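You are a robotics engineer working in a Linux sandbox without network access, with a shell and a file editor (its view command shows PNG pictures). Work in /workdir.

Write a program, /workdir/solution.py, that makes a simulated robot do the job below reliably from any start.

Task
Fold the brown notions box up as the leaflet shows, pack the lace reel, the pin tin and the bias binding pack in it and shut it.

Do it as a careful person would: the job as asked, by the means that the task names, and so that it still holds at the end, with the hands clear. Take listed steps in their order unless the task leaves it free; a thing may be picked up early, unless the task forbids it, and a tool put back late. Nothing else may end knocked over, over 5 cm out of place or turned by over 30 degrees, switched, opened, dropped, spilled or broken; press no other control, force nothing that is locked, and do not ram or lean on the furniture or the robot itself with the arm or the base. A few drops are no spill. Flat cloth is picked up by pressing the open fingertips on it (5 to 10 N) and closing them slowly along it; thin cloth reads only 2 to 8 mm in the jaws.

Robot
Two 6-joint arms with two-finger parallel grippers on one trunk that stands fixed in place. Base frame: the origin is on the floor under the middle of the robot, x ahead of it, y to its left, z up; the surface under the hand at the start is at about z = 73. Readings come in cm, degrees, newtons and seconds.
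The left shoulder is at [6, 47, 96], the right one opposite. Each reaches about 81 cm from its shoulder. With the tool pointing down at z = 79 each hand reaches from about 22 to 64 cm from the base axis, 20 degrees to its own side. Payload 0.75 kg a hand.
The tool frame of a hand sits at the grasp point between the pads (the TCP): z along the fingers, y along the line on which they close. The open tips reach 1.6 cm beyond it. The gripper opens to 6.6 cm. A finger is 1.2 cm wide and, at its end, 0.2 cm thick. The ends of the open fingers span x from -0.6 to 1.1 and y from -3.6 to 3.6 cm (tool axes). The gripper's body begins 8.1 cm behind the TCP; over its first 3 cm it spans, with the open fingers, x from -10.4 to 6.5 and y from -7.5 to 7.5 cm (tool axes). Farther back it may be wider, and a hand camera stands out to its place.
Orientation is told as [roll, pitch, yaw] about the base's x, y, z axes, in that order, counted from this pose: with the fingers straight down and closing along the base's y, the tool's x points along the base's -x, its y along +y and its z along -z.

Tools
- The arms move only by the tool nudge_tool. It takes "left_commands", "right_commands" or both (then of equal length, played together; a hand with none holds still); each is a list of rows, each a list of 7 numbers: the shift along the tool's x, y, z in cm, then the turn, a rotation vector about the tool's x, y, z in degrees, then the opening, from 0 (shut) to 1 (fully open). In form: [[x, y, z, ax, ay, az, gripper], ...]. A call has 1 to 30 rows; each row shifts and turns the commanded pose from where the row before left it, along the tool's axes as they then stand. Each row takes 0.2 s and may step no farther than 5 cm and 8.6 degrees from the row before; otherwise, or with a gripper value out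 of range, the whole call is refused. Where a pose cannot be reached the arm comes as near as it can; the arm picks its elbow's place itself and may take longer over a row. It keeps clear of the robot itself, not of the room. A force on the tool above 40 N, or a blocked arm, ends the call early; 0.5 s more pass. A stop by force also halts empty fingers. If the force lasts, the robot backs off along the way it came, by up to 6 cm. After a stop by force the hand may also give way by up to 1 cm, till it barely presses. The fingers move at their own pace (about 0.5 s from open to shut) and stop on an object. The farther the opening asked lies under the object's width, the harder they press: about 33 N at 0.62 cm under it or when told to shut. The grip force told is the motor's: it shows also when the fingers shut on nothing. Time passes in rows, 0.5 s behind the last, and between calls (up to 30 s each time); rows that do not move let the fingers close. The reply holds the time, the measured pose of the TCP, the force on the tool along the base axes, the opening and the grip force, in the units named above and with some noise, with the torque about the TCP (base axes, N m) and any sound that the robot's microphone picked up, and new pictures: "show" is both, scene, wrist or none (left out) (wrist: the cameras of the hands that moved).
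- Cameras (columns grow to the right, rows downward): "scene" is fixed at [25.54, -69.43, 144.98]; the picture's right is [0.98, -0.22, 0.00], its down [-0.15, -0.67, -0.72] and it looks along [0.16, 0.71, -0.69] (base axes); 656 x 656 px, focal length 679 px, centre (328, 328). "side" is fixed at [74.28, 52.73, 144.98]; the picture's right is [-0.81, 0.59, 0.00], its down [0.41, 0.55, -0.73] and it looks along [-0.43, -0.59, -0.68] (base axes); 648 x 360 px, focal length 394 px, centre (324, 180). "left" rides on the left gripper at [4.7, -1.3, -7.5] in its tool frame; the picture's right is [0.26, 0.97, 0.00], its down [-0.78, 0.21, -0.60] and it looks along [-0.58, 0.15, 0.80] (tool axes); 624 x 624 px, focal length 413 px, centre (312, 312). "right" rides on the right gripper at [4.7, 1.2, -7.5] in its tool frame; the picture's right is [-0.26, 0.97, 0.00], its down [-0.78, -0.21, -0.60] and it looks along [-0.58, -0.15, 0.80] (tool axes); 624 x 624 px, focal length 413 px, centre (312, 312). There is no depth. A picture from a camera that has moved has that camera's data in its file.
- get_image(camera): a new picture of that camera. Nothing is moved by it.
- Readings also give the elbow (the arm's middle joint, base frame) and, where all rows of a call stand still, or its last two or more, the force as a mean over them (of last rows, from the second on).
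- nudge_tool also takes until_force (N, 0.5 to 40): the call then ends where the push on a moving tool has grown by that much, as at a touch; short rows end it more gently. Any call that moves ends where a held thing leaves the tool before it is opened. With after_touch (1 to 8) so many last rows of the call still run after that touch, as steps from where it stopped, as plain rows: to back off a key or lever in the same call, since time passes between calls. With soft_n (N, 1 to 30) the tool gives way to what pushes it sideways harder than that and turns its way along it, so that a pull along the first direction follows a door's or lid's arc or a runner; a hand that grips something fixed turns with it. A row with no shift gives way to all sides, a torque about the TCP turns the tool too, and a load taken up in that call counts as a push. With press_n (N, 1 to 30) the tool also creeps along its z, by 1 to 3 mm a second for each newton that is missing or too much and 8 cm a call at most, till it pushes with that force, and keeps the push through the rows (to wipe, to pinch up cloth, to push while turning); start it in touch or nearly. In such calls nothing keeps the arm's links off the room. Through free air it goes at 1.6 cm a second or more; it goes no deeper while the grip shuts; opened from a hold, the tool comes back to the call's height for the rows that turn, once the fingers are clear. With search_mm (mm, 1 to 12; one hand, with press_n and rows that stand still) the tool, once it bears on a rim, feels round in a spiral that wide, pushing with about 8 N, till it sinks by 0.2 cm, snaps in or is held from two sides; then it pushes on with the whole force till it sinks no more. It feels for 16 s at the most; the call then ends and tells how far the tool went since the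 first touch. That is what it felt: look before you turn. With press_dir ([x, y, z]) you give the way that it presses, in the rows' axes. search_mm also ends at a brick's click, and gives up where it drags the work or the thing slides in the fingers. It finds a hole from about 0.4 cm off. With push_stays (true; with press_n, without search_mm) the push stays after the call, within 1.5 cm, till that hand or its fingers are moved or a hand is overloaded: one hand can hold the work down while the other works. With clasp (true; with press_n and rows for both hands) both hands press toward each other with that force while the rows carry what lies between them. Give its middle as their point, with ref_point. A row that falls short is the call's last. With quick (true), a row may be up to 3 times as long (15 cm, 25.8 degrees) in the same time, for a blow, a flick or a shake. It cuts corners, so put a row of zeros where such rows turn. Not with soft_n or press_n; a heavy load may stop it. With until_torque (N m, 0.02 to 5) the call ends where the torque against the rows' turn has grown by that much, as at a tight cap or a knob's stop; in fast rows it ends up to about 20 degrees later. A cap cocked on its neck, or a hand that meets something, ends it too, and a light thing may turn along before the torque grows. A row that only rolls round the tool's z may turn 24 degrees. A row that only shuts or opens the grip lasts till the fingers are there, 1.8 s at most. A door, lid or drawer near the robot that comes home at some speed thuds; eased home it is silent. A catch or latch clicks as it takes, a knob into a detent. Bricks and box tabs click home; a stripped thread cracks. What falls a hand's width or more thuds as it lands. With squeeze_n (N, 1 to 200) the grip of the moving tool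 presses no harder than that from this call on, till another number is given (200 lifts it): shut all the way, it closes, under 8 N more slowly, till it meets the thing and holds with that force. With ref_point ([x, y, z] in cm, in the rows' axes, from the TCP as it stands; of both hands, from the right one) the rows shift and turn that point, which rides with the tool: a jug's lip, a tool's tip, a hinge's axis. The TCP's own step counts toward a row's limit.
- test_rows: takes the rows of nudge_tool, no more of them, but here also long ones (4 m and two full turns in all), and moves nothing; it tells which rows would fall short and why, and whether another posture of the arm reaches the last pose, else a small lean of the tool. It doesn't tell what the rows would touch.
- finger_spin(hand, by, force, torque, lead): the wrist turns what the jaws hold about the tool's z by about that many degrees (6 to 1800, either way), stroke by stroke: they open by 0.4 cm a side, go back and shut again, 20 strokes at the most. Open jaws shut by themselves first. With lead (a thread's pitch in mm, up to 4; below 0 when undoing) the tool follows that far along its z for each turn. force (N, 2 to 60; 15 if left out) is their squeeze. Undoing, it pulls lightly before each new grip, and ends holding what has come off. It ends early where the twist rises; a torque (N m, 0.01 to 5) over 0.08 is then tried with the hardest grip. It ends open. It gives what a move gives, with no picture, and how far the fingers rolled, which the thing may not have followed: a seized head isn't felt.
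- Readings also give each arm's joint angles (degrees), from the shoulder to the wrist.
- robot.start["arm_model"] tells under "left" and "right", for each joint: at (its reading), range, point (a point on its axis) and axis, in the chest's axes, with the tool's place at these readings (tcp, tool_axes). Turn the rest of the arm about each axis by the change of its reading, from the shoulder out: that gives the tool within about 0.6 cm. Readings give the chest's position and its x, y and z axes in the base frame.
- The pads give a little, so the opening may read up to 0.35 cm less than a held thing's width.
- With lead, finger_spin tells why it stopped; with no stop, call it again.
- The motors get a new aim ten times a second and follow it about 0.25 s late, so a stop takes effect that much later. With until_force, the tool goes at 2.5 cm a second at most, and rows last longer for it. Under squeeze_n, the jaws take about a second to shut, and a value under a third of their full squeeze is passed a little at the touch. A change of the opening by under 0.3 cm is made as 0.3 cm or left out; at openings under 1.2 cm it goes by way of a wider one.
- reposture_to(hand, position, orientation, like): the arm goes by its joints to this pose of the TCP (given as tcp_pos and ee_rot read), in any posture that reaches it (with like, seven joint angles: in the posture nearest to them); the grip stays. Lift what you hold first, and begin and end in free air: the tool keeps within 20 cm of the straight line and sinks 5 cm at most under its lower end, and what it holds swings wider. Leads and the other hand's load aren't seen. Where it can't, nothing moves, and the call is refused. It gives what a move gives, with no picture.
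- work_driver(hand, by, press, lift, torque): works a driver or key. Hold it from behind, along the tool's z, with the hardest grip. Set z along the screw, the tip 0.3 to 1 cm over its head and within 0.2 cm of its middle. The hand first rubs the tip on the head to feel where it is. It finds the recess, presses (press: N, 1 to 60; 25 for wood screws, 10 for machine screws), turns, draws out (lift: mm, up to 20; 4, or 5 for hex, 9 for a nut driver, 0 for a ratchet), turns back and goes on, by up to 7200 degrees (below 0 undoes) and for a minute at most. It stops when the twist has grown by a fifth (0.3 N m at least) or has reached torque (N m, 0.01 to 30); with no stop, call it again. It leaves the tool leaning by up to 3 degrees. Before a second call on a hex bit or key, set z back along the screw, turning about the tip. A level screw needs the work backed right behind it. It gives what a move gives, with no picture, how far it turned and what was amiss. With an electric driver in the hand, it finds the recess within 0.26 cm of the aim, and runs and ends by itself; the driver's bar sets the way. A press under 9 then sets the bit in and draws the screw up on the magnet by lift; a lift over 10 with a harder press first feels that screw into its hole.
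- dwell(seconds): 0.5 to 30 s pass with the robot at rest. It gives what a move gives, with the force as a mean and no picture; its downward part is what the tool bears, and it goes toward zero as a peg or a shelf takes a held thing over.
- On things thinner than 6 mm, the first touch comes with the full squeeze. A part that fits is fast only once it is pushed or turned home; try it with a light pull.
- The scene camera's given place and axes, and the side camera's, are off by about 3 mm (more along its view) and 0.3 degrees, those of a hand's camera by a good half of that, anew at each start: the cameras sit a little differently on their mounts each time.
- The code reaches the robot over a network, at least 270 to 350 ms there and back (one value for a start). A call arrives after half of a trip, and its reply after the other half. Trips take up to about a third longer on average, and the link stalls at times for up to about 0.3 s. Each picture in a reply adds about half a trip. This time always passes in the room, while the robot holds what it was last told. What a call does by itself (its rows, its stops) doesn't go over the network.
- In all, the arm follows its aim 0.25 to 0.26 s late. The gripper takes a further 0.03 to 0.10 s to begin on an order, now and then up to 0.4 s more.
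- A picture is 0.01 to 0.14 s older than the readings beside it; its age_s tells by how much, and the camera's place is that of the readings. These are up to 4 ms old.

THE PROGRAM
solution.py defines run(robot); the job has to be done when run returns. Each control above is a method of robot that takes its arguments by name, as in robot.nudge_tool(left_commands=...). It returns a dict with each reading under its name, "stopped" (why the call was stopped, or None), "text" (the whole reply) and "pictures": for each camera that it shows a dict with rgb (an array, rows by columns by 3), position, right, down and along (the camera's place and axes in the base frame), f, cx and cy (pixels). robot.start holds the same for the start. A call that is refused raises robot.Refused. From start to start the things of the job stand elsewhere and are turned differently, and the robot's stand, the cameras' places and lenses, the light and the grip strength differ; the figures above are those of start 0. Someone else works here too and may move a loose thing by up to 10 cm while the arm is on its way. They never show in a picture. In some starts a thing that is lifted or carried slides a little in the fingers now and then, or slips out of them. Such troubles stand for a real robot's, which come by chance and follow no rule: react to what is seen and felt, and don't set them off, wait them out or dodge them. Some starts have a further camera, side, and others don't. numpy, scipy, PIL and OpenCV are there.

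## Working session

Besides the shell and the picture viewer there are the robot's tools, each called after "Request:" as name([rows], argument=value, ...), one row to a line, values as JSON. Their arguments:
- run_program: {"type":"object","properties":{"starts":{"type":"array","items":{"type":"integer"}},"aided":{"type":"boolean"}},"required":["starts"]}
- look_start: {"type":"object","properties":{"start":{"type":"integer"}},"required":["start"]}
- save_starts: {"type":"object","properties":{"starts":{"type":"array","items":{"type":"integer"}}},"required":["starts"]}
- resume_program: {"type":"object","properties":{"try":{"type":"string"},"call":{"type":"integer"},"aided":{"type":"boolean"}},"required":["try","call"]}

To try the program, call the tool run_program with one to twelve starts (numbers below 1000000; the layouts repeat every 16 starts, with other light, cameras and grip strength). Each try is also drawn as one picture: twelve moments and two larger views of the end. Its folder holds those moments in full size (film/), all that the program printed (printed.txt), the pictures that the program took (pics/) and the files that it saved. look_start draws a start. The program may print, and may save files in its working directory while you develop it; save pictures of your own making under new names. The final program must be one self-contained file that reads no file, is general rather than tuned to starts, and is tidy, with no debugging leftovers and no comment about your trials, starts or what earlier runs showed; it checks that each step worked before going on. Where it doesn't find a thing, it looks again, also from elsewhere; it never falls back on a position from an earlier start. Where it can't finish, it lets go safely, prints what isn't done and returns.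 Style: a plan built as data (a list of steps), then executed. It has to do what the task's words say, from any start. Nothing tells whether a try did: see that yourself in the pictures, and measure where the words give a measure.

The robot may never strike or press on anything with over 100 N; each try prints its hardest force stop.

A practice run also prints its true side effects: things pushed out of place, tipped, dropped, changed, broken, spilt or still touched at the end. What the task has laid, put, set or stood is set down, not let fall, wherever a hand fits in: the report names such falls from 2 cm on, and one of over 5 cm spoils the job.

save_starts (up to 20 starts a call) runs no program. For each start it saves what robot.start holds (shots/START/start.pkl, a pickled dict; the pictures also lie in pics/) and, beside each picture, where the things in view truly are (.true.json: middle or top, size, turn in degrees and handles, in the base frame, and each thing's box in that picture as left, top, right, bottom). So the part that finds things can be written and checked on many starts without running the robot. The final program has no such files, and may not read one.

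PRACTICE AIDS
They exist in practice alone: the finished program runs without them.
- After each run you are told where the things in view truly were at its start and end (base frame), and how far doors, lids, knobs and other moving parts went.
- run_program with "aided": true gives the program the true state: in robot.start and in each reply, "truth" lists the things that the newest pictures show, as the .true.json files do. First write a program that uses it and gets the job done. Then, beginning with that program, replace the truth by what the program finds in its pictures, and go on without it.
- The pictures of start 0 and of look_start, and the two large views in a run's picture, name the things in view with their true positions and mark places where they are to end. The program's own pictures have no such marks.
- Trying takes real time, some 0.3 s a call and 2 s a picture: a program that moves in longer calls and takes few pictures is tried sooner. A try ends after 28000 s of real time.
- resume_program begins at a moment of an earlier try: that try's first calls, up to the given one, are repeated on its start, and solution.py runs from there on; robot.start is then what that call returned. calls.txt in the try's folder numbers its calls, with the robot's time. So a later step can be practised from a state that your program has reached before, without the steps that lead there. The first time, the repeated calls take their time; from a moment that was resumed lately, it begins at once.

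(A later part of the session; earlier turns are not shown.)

```bash
cd /workdir; cat src/50_job.py src/70_front.py
```

```text
# ---------------------------------------------------------------------------------- looking

SIGHT = unit([-0.4, 0, 0.92])  # the clearest line of sight of a hand camera, in tool axes
EYE = np.array([4.7, 0, -7.5])
HIGH = 92.0  # a height that clears the raised lid

# roll of the tool, lean along the arm, lean across it, distance of the camera
CALIBRATION_VIEWS = [(0, 0, 0, 30), (75, 10, 0, 24), (40, -10, -15, 24), (0, 15, -28, 27),
                     (0, 25, 0, 29), (0, 12, 28, 27), (-75, 10, 0, 24), (-125, 20, 0, 27)]
SURVEY_SPOTS = [(46, 32), (60, 30), (36, 42), (54, 46), (36, 22), (62, 14)]


class Job:
    """What is known of the box and the goods, and which hand has which part."""

    def __init__(self, robot):
        self.link = Link(robot)
        self.arms = self.link.arms
        self.box = None
        self.calibrated = False
        self.goods = {}  # where each thing lies on the table
        self.packed = {}  # where each thing lies in the box
        self.placed = set()  # the things that were set down in the box, not dropped into it
        self.grasp = None  # the thing that is being carried
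        self.table = None  # the points of the table top with nothing on them but the box and the goods
        self.holding = {}  # the arms that hold the box, and how
        self.creased = set()  # the panels that have been bent as far as they need

    @property
    def clicks(self):
        return self.link.sounds.count("click")

    @property
    def way(self):
        """1 if the lid lies toward the robot's left, else -1."""
        return 1 if self.box.backward[1] > 0 else -1

    @property
    def front(self):
        """The arm on the side of the front wall."""
        return self.arms[self.way > 0]

    @property
    def back(self):
        return self.arms[self.way < 0]

    def other(self, arm):
        return self.arms[arm.side > 0]

    def station(self, spot):
        """The place of a box for a spot (x, y, yaw) that is given as for a lid toward the robot's left."""
        return np.array([spot[0], self.way * spot[1], 90 + self.way * (spot[2] - 90)])

    def on_table(self, points):
        return cKDTree(self.table).query(np.asarray(points)[:, :2])[0] < 0.75

    @property
    def front_station(self):
        """Where the blank is best worked on, as far as the table leaves room beyond its front end."""
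        for y in (-14, -13, -12, -11):
            box = Box(self.station((37.4, y, 0)))
            if self.on_table([box.point("floor", u, v) for u, v in grid(span(4, 1), range(-20, -14))]).mean() > 0.97:
                break
        return box.place


def bearing(arm, point):
    return atan(point[1] - arm.shoulder[1], point[0] - arm.shoulder[0])


def leaning(direction, lean):
    """Tool axes with the fingers leaning in a direction and the jaws level."""
    return tool_axes(heading(direction) * sin(lean) - UP * cos(lean), heading(direction + 90))


def arm_axes(arm, point, lean=0.0, sideways=0.0, roll=0.0):
    """Tool axes that lean away from the shoulder, and sideways, on the way to a point."""
    direction = bearing(arm, point)
    return turn(heading(direction) * sideways * arm.side) @ leaning(direction, lean) @ turn(UP * roll * arm.side)


def looking_at(arm, point, axes, distance):
    """The aim from which the open hand's camera sees a point, or as near to it as the arm reaches."""
    aim = Aim(point - axes @ (EYE + distance * SIGHT), axes, OPEN, np.zeros(6))
    inward = unit((arm.shoulder - point) * [1, 1, 0])
    while arm.stretch(aim) > 57:
        aim = aim.shifted(inward)
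    return aim


def least_lean(arm, plan, leans=range(0, 50, 5), stretch=56.5):
    """The first lean for which the arm reaches all the aims of a plan."""
    for lean in leans:
        if arm.reaches(plan(lean), stretch):
            return lean
    raise Trouble(f"the work is out of the {arm.name} hand's reach")


def rest(job, *arms):
    """Take the given hands, unless they hold the box, up and out of the way."""
    for arm in arms:
        aim = Aim(np.array([30, 33 * arm.side, 99.0]), FINGERS_DOWN, OPEN, np.zeros(6))
        if arm not in job.holding and arm.rows_needed(aim, 0.5, 2) > 1:
            arm.travel(aim, HIGH)


def fits(box, views):
    gain, counted = box_agreement(box, views)
    return counted > 25 and gain > 0.55 * counted


def see(job, views, *names, swing=35):
    """Bring the place of the box, and the angles of the named creases, up to date."""
    def follow(box):
        box = search_place(box, views, box.place + grid(span(1.6, 0.4), span(1.6, 0.4), span(6, 1.5)), 0.3)
        for name in names * min(2, len(names)):
            expected = job.box[name]
            box = search_angle(box, views, name, max(-18 * ("ear" in name), expected - swing), min(expected + swing, 112))
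        return fit_box(box, views, loose=names)

    box = follow(job.box)
    if not fits(box, views):
        wide = views + job.link.fixed_views()
        box = search_place(job.box, wide, job.box.place + grid(span(13, 1), span(13, 1), span(45, 5)), 0.9)
        box = follow(box)
    job.box = box
    return fits(box, views)


def look(job, arm, point, *names, axes=None, distance=21.0, height=82.0, swing=35):
    """Look at a point of the box, and from farther off if what is seen there does not fit. Gives the view."""
    for farther, roll in ((0, 0), (8, 25), (12, -25)):
        tool = arm_axes(arm, point) if axes is None else axes
        arm.travel(looking_at(arm, point, tool @ turn(UP * roll), distance + farther), height)
        view = arm.picture()
        if see(job, [view], *names, swing=swing):
            return view
    raise Trouble("the box is not seen as expected")


def calibrate(job):
    """Find the blank, look at it from several sides with each hand, and learn the arms' errors."""
    rest(job, *job.arms)
    fixed = job.link.fixed_views()
    box, views = find_blank(fixed), []
    for arm in job.arms:
        spot = min((box.point("floor", 0, v) for v in (-6, 17)), key=lambda p: np.linalg.norm(p - arm.shoulder))
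        spot[0] = min(spot[0], 44)
        for roll, lean, sideways, distance in CALIBRATION_VIEWS:
            aim = looking_at(arm, spot, arm_axes(arm, spot, lean, sideways, roll), distance)
            if arm.reaches([aim]):
                arm.travel(aim)
                views.append(arm.picture())
        rest(job, arm)
    job.box = fit_calibration(box, job.arms, views)
    job.calibrated = sum(fits(job.box, [view]) for view in views) >= len(views) - 1


def survey(job):
    """Look over the table until all goods that are not packed have been found, and note where it is bare."""
    views, job.goods = [], {}
    rest(job, *job.arms)
    for number, (x, y) in enumerate(SURVEY_SPOTS):
        for arm in job.arms:
            if arm not in job.holding:
                spot = np.array([x, y * arm.side, TABLE])
                arm.travel(looking_at(arm, spot, arm_axes(arm, spot), 34), HIGH)
                views.append(arm.picture())
        fresh = views[-len(job.arms):] + (job.link.fixed_views() if number == 1 else [])
        for name, view in itertools.product(GOODS, fresh):
            if name not in job.goods and name not in job.packed:
                place = spot_good(GOODS[name], view)
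                if place is not None:
                    job.goods[name] = place
        views += fresh[len(job.arms):]
        if number and len(job.goods) + len(job.packed) == len(GOODS):
            break
    if job.table is None or not job.holding:
        points = grid(np.arange(20, 76.0), np.arange(-60, 61.0), [TABLE])
        free = bare_table(views, points) | (outside(job.box.footprint(), points) < 1.5) & (points[:, 0] > 29)
        for name, place in job.goods.items():
            free |= np.linalg.norm(points[:, :2] - place[:2], axis=1) < radius(GOODS[name]) + 2
        job.table = points[free, :2]
    rest(job, *job.arms)


# ---------------------------------------------------------------------------------- holding the blank

HOLD = 16.0


def pressing(arm, point, force=(0, 0, 0), direction=None):
    """Both open fingertips on a point of the card, with the hand leaning away from the other one."""
    def plan(lean):
        axes = leaning(bearing(arm, point) if direction is None else direction, lean)
        return [fingertip(point, axes, corner=low_corner(axes), force=force).opened(OPEN)]

    return plan(least_lean(arm, plan, sorted(range(0, 50, 3), key=lambda lean: abs(lean - 25))))[0]


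def hold_lid(job):
    """Press the far end of the flat lid on the table, so that the blank stays where it is."""
    arm, point = job.back, job.box.point("flap", 0, 26.5, SKIN)
    if job.holding.get(arm) != "flap" or arm.reading("ft_force")[2] < HOLD - 4:
        arm.drifted |= job.holding.get(arm) == "flap"
        arm.travel(pressing(arm, point).raised(1), 78)
        arm.go(pressing(arm, point), pressing(arm, point, HOLD * UP), step=1)
        job.holding[arm] = "flap"


def slide_blank(job):
    """Slide the flat blank to its station under the fingertips of both hands."""
    if job.back not in job.holding:
        look(job, job.back, job.box.point("lid", 0, 20), distance=24)
    start, goal = job.box, job.box.moved(job.front_station)
    change = goal.place - start.place
    change[2] = wrap(change[2])
    ways, shares = {}, np.linspace(0, 1, 5)
    for arm, v in ((job.back, 20), (job.front, -5)):
        points = [start.moved(start.place + share * change).point("floor", 0, v, SKIN) for share in shares]
        directions = bearing(arm, points[2]) + (shares - 0.5) * change[2]
        shift = points[-1] - points[0]
        sliding = 13 * (UP - 0.55 * shift / max(0.5, np.linalg.norm(shift)))
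        first, last = (partial(pressing, arm, points[end], direction=directions[end]) for end in (0, -1))
        ways[arm] = [first(), first(13 * UP), *(pressing(arm, point, sliding, way) for point, way in zip(points, directions)),
                     *[last(sliding)] * 3, last(HOLD * UP)]
        job.holding.pop(arm, None)
        arm.travel(first().raised(1.0), 76)
    job.link.move(ways, step=1.2)
    job.holding[job.back] = "lid"
    job.box = goal
    look(job, job.front, goal.point("floor", 0, -5), distance=25)


def stands_at(job, place, slack=1.0):
    error = job.box.place - place
    return abs(error[0]) < slack and abs(error[1]) < 1.5 * slack and abs(wrap(error[2])) < 5 * slack


# ---------------------------------------------------------------------------------- creases on the table

INNER, OUTER = -1, 1


class Crease:
    """A hand at work on a crease that lies level. The jaws close across the crease, the tool rolls
    about it, inward, and it leans along it as far as the reach asks for."""

    def __init__(self, box, arm, name, shift=np.zeros(3), rolls=(0, 25, 52)):
        origin, outward = box.hinge(name)
        self.origin, self.outward = origin + shift, unit(outward * [1, 1, 0])
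        self.sense = 1 if tool_axes(-UP, self.outward)[:, 0] @ (arm.shoulder - origin) > 0 else -1
        self.length = PANELS[name].length

        def plan(lean):
            self.lean = lean
            return [self.aim(self.point(3, 0), -4)] + [self.aim(self.polar(90 + roll, 3), roll) for roll in rolls]

        self.lean = least_lean(arm, plan)

    def axes(self, roll):
        return (turn(np.cross(self.outward, UP) * roll) @ tool_axes(-UP, self.sense * self.outward)
                @ turn(-Y * self.lean))

    def point(self, out, up):
        return self.origin + out * self.outward + up * UP

    def polar(self, angle, radius, gap=0.0):
        """The point of a panel at this angle, a gap off its middle plane on the outer side."""
        return self.point(radius * cos(angle) + gap * sin(angle), radius * sin(angle) - gap * cos(angle))

    def aim(self, point, roll, width=0.0, finger=0, force=(0, 0, 0)):
        return fingertip(point, self.axes(roll), width, finger * self.sense, 0.6 * (self.lean > 0), force)

    def planted(self, roll, width, out, up, opening=None, inward=0.0):
        """The inner fingertip over the card's face, with the arm pushing inward."""
        aim = self.aim(self.point(out, SKIN + up), roll, width, INNER, inward * self.outward)
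        return aim if opening is None else aim.opened(opening)

    def tip_heights(self, arm):
        """How high the inner and the outer fingertip truly are."""
        position, axes, width, _ = arm.pose()
        return [(position + axes @ [0.6 * (self.lean > 0), finger * self.sense * width / 2, TIP])[2]
                for finger in (INNER, OUTER)]


def catch_flat_edge(arm, crease):
    """Set one fingertip on the card and the other on the table against the panel's edge, and squeeze."""
    def outer(roll, width, beyond):
        return crease.aim(crease.point(crease.length + beyond, SKIN + 0.1), roll, width, OUTER)

    touching = crease.planted(1, OPEN, crease.length + 0.45 - OPEN, 0.3)
    arm.travel(touching.raised(1.2), 76)
    arm.go(touching, step=0.6)
    arm.steady = True
    arm.press(5, *[touching] * 5)
    card, roll = crease.tip_heights(arm)[0], -4.5
    arm.press(3, *[outer(roll, OPEN, 0.45)] * 6)
    table = crease.tip_heights(arm)[1]
    arm.press(3, *[outer(roll, OPEN - 0.4, -0.2)] * 4)
    for attempt in range(5):
        inner_gap, outer_gap = np.subtract(crease.tip_heights(arm), (card, table))
        if attempt and inner_gap < 0.01 and outer_gap < 0.07:
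            break
        roll += np.degrees((inner_gap - max(0, outer_gap - 0.04)) / OPEN) + 0.15 * (inner_gap > 0)
        arm.press(16, *[outer(roll, OPEN - 0.4, -0.1)] * 5)
    width = OPEN - 0.6
    out, up = crease.length - 0.4 - width, 0.1 - width * sin(roll)
    arm.press(20, *[crease.planted(roll, width, out, up, width - 0.5, 6)] * 4, squeeze_n=12)
    return roll, out, up


def catch_raised_edge(arm, crease, angle):
    """Set one fingertip on the card and the other finger against the panel's raised edge, and squeeze."""
    roll = max(-1, np.degrees((crease.length * sin(angle) - 1.1) / OPEN))
    out, up = crease.length * cos(angle) + 0.45 - OPEN, 0.3
    touching = crease.planted(roll, OPEN, out, up)
    arm.travel(touching.raised(2.2), 77)
    arm.go(touching, step=0.6)
    arm.steady = True
    arm.press(15, *[touching] * 6)
    arm.press(15, *[crease.planted(roll, OPEN - 0.6, out, up, OPEN - 1.2, 6)] * 4, squeeze_n=12)
    return roll, out, up


def pinch_up(job, arm, name, crease, angle):
    """Lift a panel's edge by rolling the hand about a fingertip that holds the card down behind the crease."""
    flat = angle < 3
    roll, out, up = catch_flat_edge(arm, crease) if flat else catch_raised_edge(arm, crease, angle)
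    goal, width = min(max(44, angle + 48), 70), arm.width + 0.1
    behind = width - crease.length * cos(angle)

    def chord(angle):
        along, across = behind + crease.length * cos(angle), crease.length * sin(angle)
        return np.hypot(along, across) - 0.1, atan(across, along)

    offset = roll - chord(angle)[1]
    for half in np.split(np.linspace(angle, goal, 17)[1:], 2):
        arm.press(20, *(crease.planted(offset + slope, width, out, up + 0.2 * sin(offset + slope),
                                       chord(half[-1])[0] - 0.6, 6) for width, slope in map(chord, half)))
    roll, width, arm.steady = offset + chord(goal)[1], arm.width, False
    arm.go(crease.planted(roll, width, out, up + 0.2, width - 0.5), *[crease.planted(roll, width + 0.5, out, up + 0.2)] * 2,
           crease.planted(roll, width + 0.5, out, up + 1.5), crease.planted(roll, OPEN, -1, up + 2.5),
           crease.planted(0, OPEN, -1, 5.5))
    job.box = job.box.bent({name: sprung_back(goal - 4)})


def sprung_back(angle):
    """Roughly where a crease comes to rest that has been bent this far."""
    return 0.585 * (angle - 13)


def let_go(arm, lift=4.0):
    """Open slowly, so that the card springs back without a jerk, and lift."""
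    aim = arm.aim().free()
    arm.go(*(aim.opened(width) for width in (2, 3, 4.5, 6, OPEN)), aim.opened(OPEN).raised(lift))


def take_by_faces(arm, crease, angle, roll):
    """Shut the jaws on a half raised panel, which stands it up along the fingers. Gives the grip's depth."""
    depth = min(2.4, (crease.length * sin(angle) - 0.45) / cos(roll))

    def closing(angle, play=0.0):
        edge, slope = crease.polar(angle, crease.length, SKIN), angle - roll
        width = min(depth * cos(slope) + 0.3, (crease.length * cos(slope) + 0.35) * sin(slope)) / sin(slope)
        tip = edge + crease.origin - crease.polar(90 + roll, depth)
        aim = crease.aim(tip + play * crease.outward, roll, width + 2 * play, OUTER)
        return aim if play else aim.opened(width - 0.3 if width > 1.6 else 0)

    arm.travel(closing(angle, 1.1), 80)
    arm.go(*map(closing, np.linspace(angle, 90 + roll, 9)), *[closing(90 + roll)] * 2, squeeze_n=30)
    return depth


def bend_over(job, arm, name, crease, angle):
    """Take a half raised panel by its faces and bend it well past upright."""
    depth = take_by_faces(arm, crease, angle, 0)
    rolls = [*range(0, 51, 10), *range(40, -1, -10)]
    arm.go(*(crease.aim(crease.polar(90 + roll, crease.length - depth), roll) for roll in rolls), squeeze_n=200)
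    let_go(arm)
    job.box = job.box.bent({name: sprung_back(138)})


def crush(job, arm, name, crease, angle):
    """Push a raised side down inward with the shut fingertips, as far as its ears allow."""
    def pushing(angle, gap, force=0.0):
        return crease.aim(crease.polar(angle, 4.2, SKIN + gap), 0, force=force * (crease.polar(angle, 0, 1) - crease.origin))

    arm.travel(pushing(angle, 1.3), 81)
    arm.go(*(pushing(angle, 0.3, 3) for angle in (90, 105, 120, 135)), step=1)
    arm.press(18, *[pushing(142, 0.1, 4)] * 8, way=-0.8 * UP - 0.6 * crease.outward, push_stays=False)
    arm.go(*(pushing(angle, 1) for angle in (135, 120, 105, 90, 80)), pushing(75, 2), pushing(75, 2).raised(3), step=1)
    job.box = job.box.bent({name: sprung_back(150)})


def raise_side(job, name):
    """Take a side one stage further toward upright."""
    hold_lid(job)
    arm = job.front

    def crease():
        return Crease(job.box, arm, name, -2 * job.box.backward)

    def inspect():
        ears = [ear for ear in PANELS if PANELS[ear].parent == name and job.box[name] > 70]
        look(job, arm, crease().point(1, 1), name, *ears, axes=crease().axes(22 * (job.box[name] > 50)), distance=24)

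    if job.box[name] < 3:
        inspect()
    angle = job.box[name]
    (pinch_up if angle < 24 else bend_over if angle < 55 else crush)(job, arm, name, crease(), angle)
    inspect()


def finger_reach(axes, way, depth):
    """How far the shut fingers stand out from their tip in a direction, down to a depth from the tip."""
    x, y, z = way @ axes
    return max(abs(x) * (0.6 + 0.33 * d) + abs(y) * (0.2 + 0.43 * d) - z * d for d in (0, depth))


def ear_point(box, name, distance, height, gap):
    """A point by an ear, at a distance from its hinge and a height above the floor."""
    return box.outside(name, distance, gap, height * np.sign(PANELS[name].hinge[0] * PANELS[name].outward[1]))


def turn_ear(job, arm, name):
    """Take an ear by its faces and turn it in, far enough for it to spring back to about square."""
    box = job.box.bent({PANELS[name].parent: 87})
    angles = np.linspace(box[name], 152 if "front" in name else 160, 21)

    def holding(lean, sense, angle, width=0.0):
        bent = box.bent({name: angle})
        ahead, point = bent.frame(name)[0] @ PANELS[name].outward, ear_point(bent, name, 4.1, 2.8, -SKIN)
        axes = leaning(atan(ahead[1], ahead[0]), min(lean, 12)) @ turn(UP * sense)
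        return fingertip(point, turn(heading(bearing(arm, point) - 90) * max(0, lean - 12)) @ axes).opened(width)

    holding = partial(holding, *least_lean(
        arm, lambda choice: [holding(*choice, angle) for angle in angles],
        itertools.product((0, 6, 12, 15, 18, 21), (180, 0)), 58.3))
    arm.travel(holding(angles[0], 4.5), 81)
    arm.go(*[holding(angles[0])] * 4, *map(holding, angles), holding(angles[-1]), spin=8.2, squeeze_n=200)
    arm.go(*map(holding, np.linspace(angles[-1], 90, 10)), *[holding(90, 2.5)] * 3, holding(90, 2.5).raised(4), spin=8.2)
    job.box = job.box.bent({name: sprung_back(angles[-1])})


def sweep_ear(job, arm, name):
    """Push a half folded ear right back against its side with the shut fingertips."""
    box = job.box

    def pushing(lean, angle, gap=0.0, force=0.0):
        bent = box.bent({name: angle})
        axes = arm_axes(arm, box.outside(name, 0), lean)
        reach = finger_reach(axes, bent.normal(name), 1.4)
        return fingertip(ear_point(bent, name, 3.6, 3.1, reach + gap), axes, force=-force * bent.normal(name))

    lean = least_lean(arm, lambda lean: [pushing(lean, angle) for angle in (box[name], 90, 170)], stretch=57.5)
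    arm.travel(pushing(lean, box[name], 1.0))
    arm.go(*(pushing(lean, angle, 0, 1.5) for angle in np.linspace(box[name], 176, 10)), pushing(lean, 176, 0, 5),
           *(pushing(lean, angle, 0.3) for angle in np.linspace(176, 90, 6)), pushing(lean, 80, 1.0), step=1.5)
    job.box = box.bent({name: sprung_back(172)})


def fold_ear(job, name):
    hold_lid(job)
    arm = job.front
    turn_ear(job, arm, name)
    look(job, arm, job.box.outside(name, 4), PANELS[name].parent, name, distance=26, swing=100)
```

```bash
cd /workdir; cat src/72_wall.py src/90_plan.py src/dev_log.py; cat dev.sh build.sh
```

```text
# ---------------------------------------------------------------------------------- the front wall

WALL = "front wall", "wall top", "inner wall"


def inspect_front(job, *names, swing=35):
    crease = Crease(job.box, job.front, "front wall")
    look(job, job.front, crease.point(4, 1), *names, axes=crease.axes(0), distance=25, height=85, swing=swing)


def wall_bent(box, *angles):
    return box.bent(dict(zip(WALL, angles)))


def lift_inner_wall(job):
    """Lift the edge of the inner wall off the table, so that it can be taken by its faces."""
    hold_lid(job)
    if job.box["inner wall"] < 3:
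        inspect_front(job, "inner wall")
    pinch_up(job, job.front, "inner wall", Crease(job.box, job.front, "inner wall"), job.box["inner wall"])
    inspect_front(job, "inner wall")


def raise_front_wall(job):
    """Take the inner wall by its faces and draw the front wall upright with it."""
    hold_lid(job)
    arm, box = job.front, job.box
    crease, first = Crease(box, arm, "front wall"), box["front wall"]
    depth = take_by_faces(arm, Crease(box, arm, "inner wall"), sum(box[name] for name in WALL), first - 25)

    def carrying(wall, inner):
        point = wall_bent(box, wall, 5, inner - 5).outside("inner wall", PANELS["inner wall"].length - depth, -SKIN)
        return crease.aim(point, wall + inner - 90)

    arm.go(*(carrying(wall, 65 - wall / 5) for wall in np.linspace(first, 88, 9)[1:]), carrying(88, 47),
           step=1, squeeze_n=200)
    arm.go(carrying(72, 42), carrying(56, 37), carrying(44, 33), step=1)
    let_go(arm)
    job.box = wall_bent(box, sprung_back(84), 0, sprung_back(65))
    inspect_front(job, "front wall", "inner wall", swing=42)


def crease_wall_top(job):
    """Take the inner wall so deep that the jaws hold the wall top too, and bend that against the front wall."""
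    hold_lid(job)
    arm, box = job.front, job.box
    crease = Crease(box, arm, "front wall")
    first, inner = np.array([box[name] for name in WALL]), box["inner wall"]

    def holding(angles, depth, width=0.0):
        return crease.aim(wall_bent(box, *angles).outside("inner wall", -depth, -0.3), sum(angles) - 90).opened(width)

    arm.travel(holding(first, -5.5, 3), 84)
    arm.go(holding(first, 0.9, 3), *[holding(first, 0.9)] * 5, step=1.2, squeeze_n=200)
    arm.go(holding((34, 40, 20), 0.75), *[holding((30, 84, 20), 0.6)] * 3, step=0.6)
    last = (36, sprung_back(77), inner - 6)
    arm.go(holding(last, 0.5), *[holding(last, 0.5, 3)] * 4, holding(last, -5.5, 3), step=1.2)
    job.box = wall_bent(box, *last)
    inspect_front(job, *WALL, swing=20)


# where the front hand takes the front wall: how far from its middle, and how high the fingertips are
WALL_GRIPS = {"far end": (5.5, 1.7), "middle": (0.0, 0.8)}


def wall_crease(job, where):
    return Crease(job.box, job.front, "front wall", WALL_GRIPS[where][0] * job.way * job.box.across, (-42, 0))


def gripping_wall(job, where, width=1.0):
    crease = wall_crease(job, where)
    return crease.aim(crease.point(0.2, WALL_GRIPS[where][1]), 0, width, OUTER).opened(0)


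def roll_inner_wall(job):
    """Roll the inner wall over the ears with one finger, then squeeze both walls together."""
    hold_lid(job)
    arm, box, crease = job.front, job.box, wall_crease(job, "far end")
    (wall, top, inner), bent = (box[name] for name in WALL), partial(wall_bent, box)
    shift = crease.origin - box.hinge("front wall")[0]

    def pushing(*angles, gap=0.0, roll=-34, inward=0.0):
        point = bent(*angles).outside("inner wall", 3.5, gap) + shift
        return fingertip(point, crease.axes(roll), OPEN, INNER * crease.sense, 0, inward * crease.outward).opened(OPEN)

    def clamping(wall, top, inner, distance, gap, inward, down, squeeze):
        ahead = bent(wall, top, inner).outside("inner wall", distance) + shift
        behind = bent(wall, top, inner).outside("front wall", min(3.5, (ahead - crease.origin)[2]), gap) + shift
        chord = ahead - behind
        axes, width = crease.axes(-atan(chord[2], -chord @ crease.outward)), np.linalg.norm(chord)
        aim = fingertip(behind, axes, width, OUTER * crease.sense, 0, inward * crease.outward + down * UP)
        return aim.opened(max(0, width - 0.12 - squeeze / 53))

    def through(*stages):
        """Each stage: three angles, the inner finger's place, the outer one's gap, push inward and down, squeeze."""
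        arm.go(*(clamping(*stage) for pair in zip(stages, stages[1:]) for stage in np.linspace(*pair, 3, endpoint=False)),
               clamping(*stages[-1]), step=0.6, spin=4)

    arm.travel(pushing(wall, top, inner, gap=1.5).raised(3), 84)
    arm.go(pushing(wall, top, inner, gap=1.5), pushing(max(wall, 48), top + 2, inner + 4, roll=-42, inward=1), step=1)
    through((60, top + 4, inner + 10, 3.5, 1.6, 2, 0, 0), (62, top + 4, inner + 10, 3.5, 0, 2.5, 0, 0),
            (76, top + 2, inner + 8, 3.5, 0, 3.5, 1, 0), (88, top + 2, inner + 10, 3.5, 0, 3, 1, 0))
    # The inner wall traps the ears' corners; whenever the hand eases off they spring back toward the wall.
    inner, distance = 46, 3.6
    for _ in range(9):
        aim = clamping(90, 54, inner, distance, 0, 2, 3, 0)
        arm.go(aim, aim, step=0.6, spin=4)
        lag = (arm.pose().position - aim.position)[2]
        if lag < 0.25 and inner > 60:
            break
        distance = 4.2
        eased = clamping(90, 54, inner, distance, 0, 3, 0, 0).shifted((lag + 0.4) * UP)
        arm.go(eased, eased, step=0.6)
        inner += 8 - 12 * max(0, lag)
    else:
        raise Trouble("the inner wall does not pass the ears")
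    arm.brace(-UP)
    through((90, 60, 62, 4.1, 0, 2, 2, 0), (90, 66, 72, 3.9, 0, 3, 1, 0), (90, 68, 86, 3.7, 0, 3, 0, 2))
    shutting = partial(gripping_wall, job, "far end")
    arm.go(*(shutting(width).against(3 * crease.outward).opened(width - 0.7) for width in (2.3, 1.9, 1.5, 1.2)),
           *[shutting()] * 6, squeeze_n=200)
    arm.steady = False
    if arm.width > 1.2:
        raise Trouble("the inner wall does not close")
    job.box = bent(90, 70, 110).bent({f"{side} {part}": 89 for side in ("left", "right") for part in ("side", "front ear")})
    job.holding[arm] = "far end"


def shove(job, spot, force=5.0):
    """Move the box by its front wall, and hold it down there."""
    arm = job.front
    if job.holding.pop(job.back, None):
        job.back.rise(83)
    free = arm.aim().free()
    job.box = job.box.moved(job.station(spot))
    aim = gripping_wall(job, job.holding[arm])
    arm.go(free, aim, aim, *[aim.against(force * UP)] * 2, step=1.5)
    job.box = job.box.moved(job.box.place + (arm.pose().position - aim.position) * [1, 1, 0])


def release_wall(job):
    arm, aim = job.front, job.front.aim().free()
    del job.holding[arm]
    arm.steady = False
    arm.go(aim, *[aim.opened(3)] * 3, aim.opened(3).raised(6), squeeze_n=200)


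def lock_tabs(job):
    """While the front hand squeezes the walls, press the wall top down until the tabs click into their slots."""
    shove(job, LID_STATION)
    arm, holder, clamp = job.back, job.front, job.front.aim()
    axes = leaning(-52 * arm.side, 38) @ turn(-90 * arm.side * UP)

    def pressing(height, force=0.0):
        point = job.box.point("floor", -6.5 * job.way, -6.35, 5.15 + height)
        return fingertip(point, axes, 0.4, -np.sign(axes[2, 1]), force=force * UP).opened(0)

    arm.travel(pressing(4).shifted(4 * arm.side * Y).opened(OPEN), 83)
    see(job, [arm.picture()])
    arm.go(pressing(2), pressing(2))
    shift = arm.home_in(pressing(0.4))
    arm.brace(-UP)
    holder.go(*[clamp] * 4, squeeze_n=11)
    for force in (10, 17, 23):
        arm.go(*[pressing(-0.1, force).shifted(shift)] * 3)
        if (arm.pose().position - arm.aim().position)[2] < -0.8:
            raise Trouble("the fingers have slid off the wall top")
    if not job.clicks:
        holder.go(*[clamp.shifted(-UP).against(16 * UP)] * 5, step=0.4)
    if job.clicks:
        holder.go(*[holder.aim().free().opened(2.5)] * 5)
    arm.steady = False
    arm.go(pressing(0), pressing(2), pressing(4).shifted(8 * arm.side * Y))
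    if job.clicks:
        release_wall(job)
        job.box = wall_bent(job.box, 89.5, 90, 89)
        look(job, holder, job.box.point("floor", 0, -3), distance=24)
    else:
        holder.go(clamp.opened(0), squeeze_n=200)


# ---------------------------------------------------------------------------------- the plan

Step = namedtuple("Step", "title action done tries")


def for_each(names, title, action, done, tries):
    return [Step(title.format(name), partial(action, name=name), partial(done, name=name), tries) for name in names]


def stands(least):
    return lambda job, name: job.box[name] >= least


PLAN = [
    Step("find the blank", calibrate, lambda job: job.calibrated, 3),
    Step("find the goods", survey, lambda job: len(job.goods) == len(GOODS), 2),
    *for_each(GOODS, "get the {} out of the way", move_aside, lambda job, name: not in_the_way(job, name), 4),
    Step("lay the blank ready", slide_blank, lambda job: stands_at(job, job.front_station), 5),
    *for_each(("right side", "left side"), "fold the {} up", raise_side, stands(78), 9),
    *for_each(("right front ear", "left front ear", "right back ear", "left back ear"),
              "fold the {} in", fold_ear, stands(72), 3),
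    Step("lift the inner wall", lift_inner_wall, lambda job: job.box["inner wall"] >= 22, 7),
    Step("fold the front wall up", raise_front_wall, lambda job: job.box["front wall"] > 30, 3),
    Step("crease the wall top", crease_wall_top, lambda job: job.box["wall top"] + job.box["inner wall"] > 55, 3),
    Step("roll the inner wall over", roll_inner_wall, lambda job: job.box["front wall"] > 78, 4),
    Step("lock the tabs", lock_tabs, lambda job: job.clicks and job.front not in job.holding, 3),
    *for_each(("right back ear", "left back ear"), "set the {} square", square_ear,
              lambda job, name: name in job.creased and job.box[name] >= 85, 3),
    Step("fold the back wall up", raise_back_wall, lambda job: job.box["back wall"] > 30, 3),
    *for_each(("right wing", "left wing"), "crease the {}", fold_wing, stands(84), 5),
    Step("crease the flap", fold_flap, lambda job: job.box["flap"] > 38, 3),
    Step("stand the box ready for packing", stand_box, is_ready, 3),
    *for_each(GOODS, "pack the {}", pack, is_packed, 7),
    Step("shut the lid", shut_lid, is_shut, 4),
]


def back_off(job):
    """Free every hand that does not hold the box, and lift it clear."""
    put_back(job)
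    for arm in job.arms:
        if arm not in job.holding:
            with suppress(Trouble):
                aim, arm.steady = arm.aim().free(), False
                widths = np.linspace(arm.width, OPEN, 6) if arm.width > 0.1 else [0]
                arm.go(*map(aim.opened, widths), aim.opened(widths[-1]).shifted(-3 * aim.axes[:, 2]), squeeze_n=200)
            with suppress(Trouble):
                arm.rise(HIGH)


def carry_out(job, step):
    for _ in range(step.tries):
        if step.done(job):
            return True
        try:
            step.action(job)
        except Trouble as trouble:
            print(f"{step.title}: {trouble}")
            back_off(job)
    return step.done(job)


def execute(job, plan):
    for number, step in enumerate(plan):
        if not carry_out(job, step):
            print("Not done: " + "; ".join(step.title for step in plan[number:]))
            break
    else:
        print("The box is folded, packed and shut.")
    job.holding.clear()
    back_off(job)
    with suppress(Trouble):
        rest(job, *job.arms)


def run(robot):
    execute(Job(robot), PLAN)


# ---- development only
import pickle, time, sys, base64, zlib, traceback
np.set_printoptions(precision=2, suppress=True, linewidth=220)
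SHORT={'left side':'LS','right side':'RS','left front ear':'LF','right front ear':'RF','left back ear':'LB','right back ear':'RB','front wall':'FW','wall top':'WT','inner wall':'IW','back wall':'BW','lid':'LID','left wing':'LW','right wing':'RW','flap':'FL'}
class Dev: n=0; truth={}; log=None; tag=''; now={}; job=None; states={}; last={}; gauge=None; watch=None; low=9; keys='FW WT IW RF LF RS LS'; step=0; start=None; stop=None; seen={}
_call=Link.call
def call(self,control,**kw):
    Dev.n+=1
    try: r=_call(self,control,**kw)
    except Trouble: Dev.n-=1; raise
    if control!='get_image' and Dev.job:
        with open('trace.txt','a') as f:
            for a in self.arms:
                if f'{a.name}_commands' in kw or kw.get('hand')==a.name:
                    P,A=a.pose(),a.aim(); f.write(f"{Dev.n} {Dev.tag[:14]} {a.name[0]} rows={len(kw.get(a.name+'_commands',[]))} pn={kw.get('press_n','')} tip={(P.position+TIP*P.axes[:,2]).round(2)} off={(P.position-A.position).round(2)} rot={turn_of(P.axes@A.axes.T).round(1)} F={np.array(a.reading('ft_force')).round(0)} w={a.width} g={a.reading('gripper_force')} {(r['stopped'] or '')[:40]} {r.get('heard') or ''}\n")
    ex=[l for l in r['text'].split('\n') if l.startswith(('stopped','heard')) or 'out of reach' in l] if control!='test_rows' else []
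    ex=[e[:110] for e in ex if 'left the tool' not in e or Dev.tag.startswith(('get','pack'))]
    if ex: print(f'   #{Dev.n}',*ex)
    if r.get('pictures'):
        t=r.get('truth') or []
        t=t.get('things',t) if isinstance(t,dict) else t
        Dev.now={x['name'].replace('brown notions box','').strip().replace('lid flap','flap').replace('lid wing','wing') or 'box':x for x in t}; Dev.truth.update(Dev.now); Dev.seen.update(Dev.now)
        if Dev.log is None: Dev.log=open('log.pkl','wb')
        j=Dev.job
        pickle.dump(dict(n=Dev.n,tag=Dev.tag,rd={k:v for k,v in self.readings.items() if k not in('pictures','truth','text')},pics={k:{a:b for a,b in p.items() if a!='rgb'} for k,p in r['pictures'].items()},truth=Dev.now,errors=[a.errors for a in self.arms],shift=[a.camera_shift for a in self.arms],box=(j.box.place,j.box.angles) if j and j.box else None),Dev.log); Dev.log.flush()
    if control=='nudge_tool' and Dev.watch and Dev.tag.startswith(Dev.watch):
        A=[a for a in self.arms if f'{a.name}_commands' in kw]; b=Dev.job.box; ax,o=b.frame(); t=''
        for a in A:
            p,R,w,_=a.pose(); T=[ax.T@(p+R@[0,f*w/2,TIP]-o) for f in(-1,1)]
            if T[0][2]<Dev.low and Dev.job.holding.get(a) not in('flap','lid'): t+=f" {a.name[0]} {T[0].round(1)}{T[1].round(1) if w>.6 else ''} F={np.array(a.reading('ft_force')).round(0)} g={a.reading('gripper_force'):.0f}"
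        if t: show(Dev.job,t,Dev.keys)
    return r
Link.call=call
def compare(job,tag=''):
    b=job.box; T=Dev.seen; Dev.seen={}; d=''
    if b is None: return
    if 'box' in T:
        d=b.place-[*T['box']['centre'][:2],T['box']['yaw']]; d[2]=(d[2]+90)%180-90; d=d.round(1)
    o=[]
    for k,s in SHORT.items():
        t=T[k]['now'] if k in T else None; bad=t is not None and abs(t-b[k])>3.5
        if bad or abs(b[k]-Dev.last.get(k,0))>3: o.append(f'{s}={b[k]:.0f}'+(f'/{t:.0f}' if t is not None else '')+'!'*int(bad)); Dev.last[k]=b[k]
    print(f"{tag} #{Dev.n} t={job.link.readings['time_s']:.0f}",b.place.round(1),d,*o)
def peek(job,cam,tag=''):
    job.link.call('get_image',camera=cam); print('   peek',tag,Dev.n,*(f"{s}={Dev.now[k]['now']:.0f}" for k,s in SHORT.items() if k in Dev.now and abs(Dev.now[k]['now']-job.box[k])>2.5),Dev.now.get('box',{}).get('centre'),Dev.now.get('box',{}).get('yaw'))
def snapshot(job):
    A=[{k:v for k,v in a.__dict__.items() if k!='link'} for a in job.arms]
    J={k:v for k,v in job.__dict__.items() if k not in('link','arms','holding','box','grasp')}
    return dict(sounds=job.link.sounds,n=Dev.n,step=Dev.tag,arms=A,job=J,box=job.box and (job.box.place,job.box.angles),holding={a.name:v for a,v in job.holding.items()},model={k:job.link.readings[k] for k in('arm_model','chest position')},cams=list(job.link.robot.start['pictures']))
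class Stop(Exception): pass
_carry=carry_out
def carry_out(job,step):
    if Dev.stop and step.title.startswith(Dev.stop): raise Stop
    def act(job):
        Dev.tag=step.title; Dev.states[Dev.n]=pickle.dumps(snapshot(job)); pickle.dump(Dev.states,open('states.pkl','wb')); n=Dev.n
        try: step.action(job)
        finally: compare(job,f'{n}:{step.title[:26]}')
    return _carry(job,step._replace(action=act))
class Resumed:
    def __init__(s,r,S): s._r=r; s.start={**r.start,**S['model'],'pictures':dict.fromkeys(S['cams'])}
    def __getattr__(s,k): return getattr(s._r,k)
def make_job(robot):
    if not Dev.start: job=Dev.job=Job(robot); return job,0
    S=pickle.loads(zlib.decompress(base64.b64decode(Dev.start))); job=Dev.job=Job(Resumed(robot,S)); Dev.n=S['n']
    for a,d in zip(job.arms,S['arms']): a.__dict__.update(d)
    S['job'].pop('clicks',0); job.link.sounds=S.get('sounds',''); job.__dict__.update(S['job']); job.packed=dict(job.packed); job.box=S['box'] and Box(*S['box']); job.holding={a:S['holding'][a.name].replace('front wall','far end') for a in job.arms if a.name in S['holding']}
    if job.box: Dev.last=dict(job.box.angles)
    S['step']=Dev.step or S['step']
    return job,[s.title.startswith(S['step']) for s in PLAN].index(True)
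def run(robot):
    job,first=make_job(robot)
    try: execute(job,PLAN[first:])
    except Stop: Dev.states[Dev.n]=pickle.dumps(dict(snapshot(job),step=[s.title for s in PLAN if s.title.startswith(Dev.stop or Dev.tag)][0])); pickle.dump(Dev.states,open('states.pkl','wb')); print('stop at',Dev.n)
def show(job,tag='',keys='FW WT IW RF LF RS LS BW LID',cam='scene'):
    job.link.call('get_image',camera=cam); N={SHORT[k]:v for k,v in Dev.now.items() if k in SHORT}; b=Dev.now.get('box',{})
    print(' ',Dev.n,*(f"{s}={N[s]['now']:.1f}" for s in keys.split() if s in N),*b.get('centre',()),tag)
#!/bin/bash
# dev.sh [run call] [stop title] [extra file]: build a development solution.py
cd /workdir; python3 - "$@" <<'P'
import sys,glob,pickle,zlib,base64
a=sys.argv[1:]+['']*4; s=''
if a[0] and a[0]!='-':
    r=a[0].split('_'); d=glob.glob(f'runs/{int(r[0]):03d}_start'+(r[1] if len(r)>1 else '*'))[0]; S=pickle.load(open(d+'/states.pkl','rb'))
    s+=f"Dev.start={base64.b64encode(zlib.compress(S[int(a[1])]))!r}\n"; print(d,pickle.loads(S[int(a[1])])['step'])
if a[2] and a[2]!='-': s+=f"Dev.stop={a[2]!r}\n"
if a[3]: s+=open(a[3]).read()
open('tmp/extra.py','w').write(s)
P
./build.sh src/dev_log.py tmp/extra.py
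#!/bin/bash
# build.sh [extra dev files] -> solution.py ; lib.py is the same without extras
cd /workdir; cat src/[0-9]*.py > lib.py; cat lib.py "$@" > solution.py; python3 -c "import ast;ast.parse(open('solution.py').read())"
```

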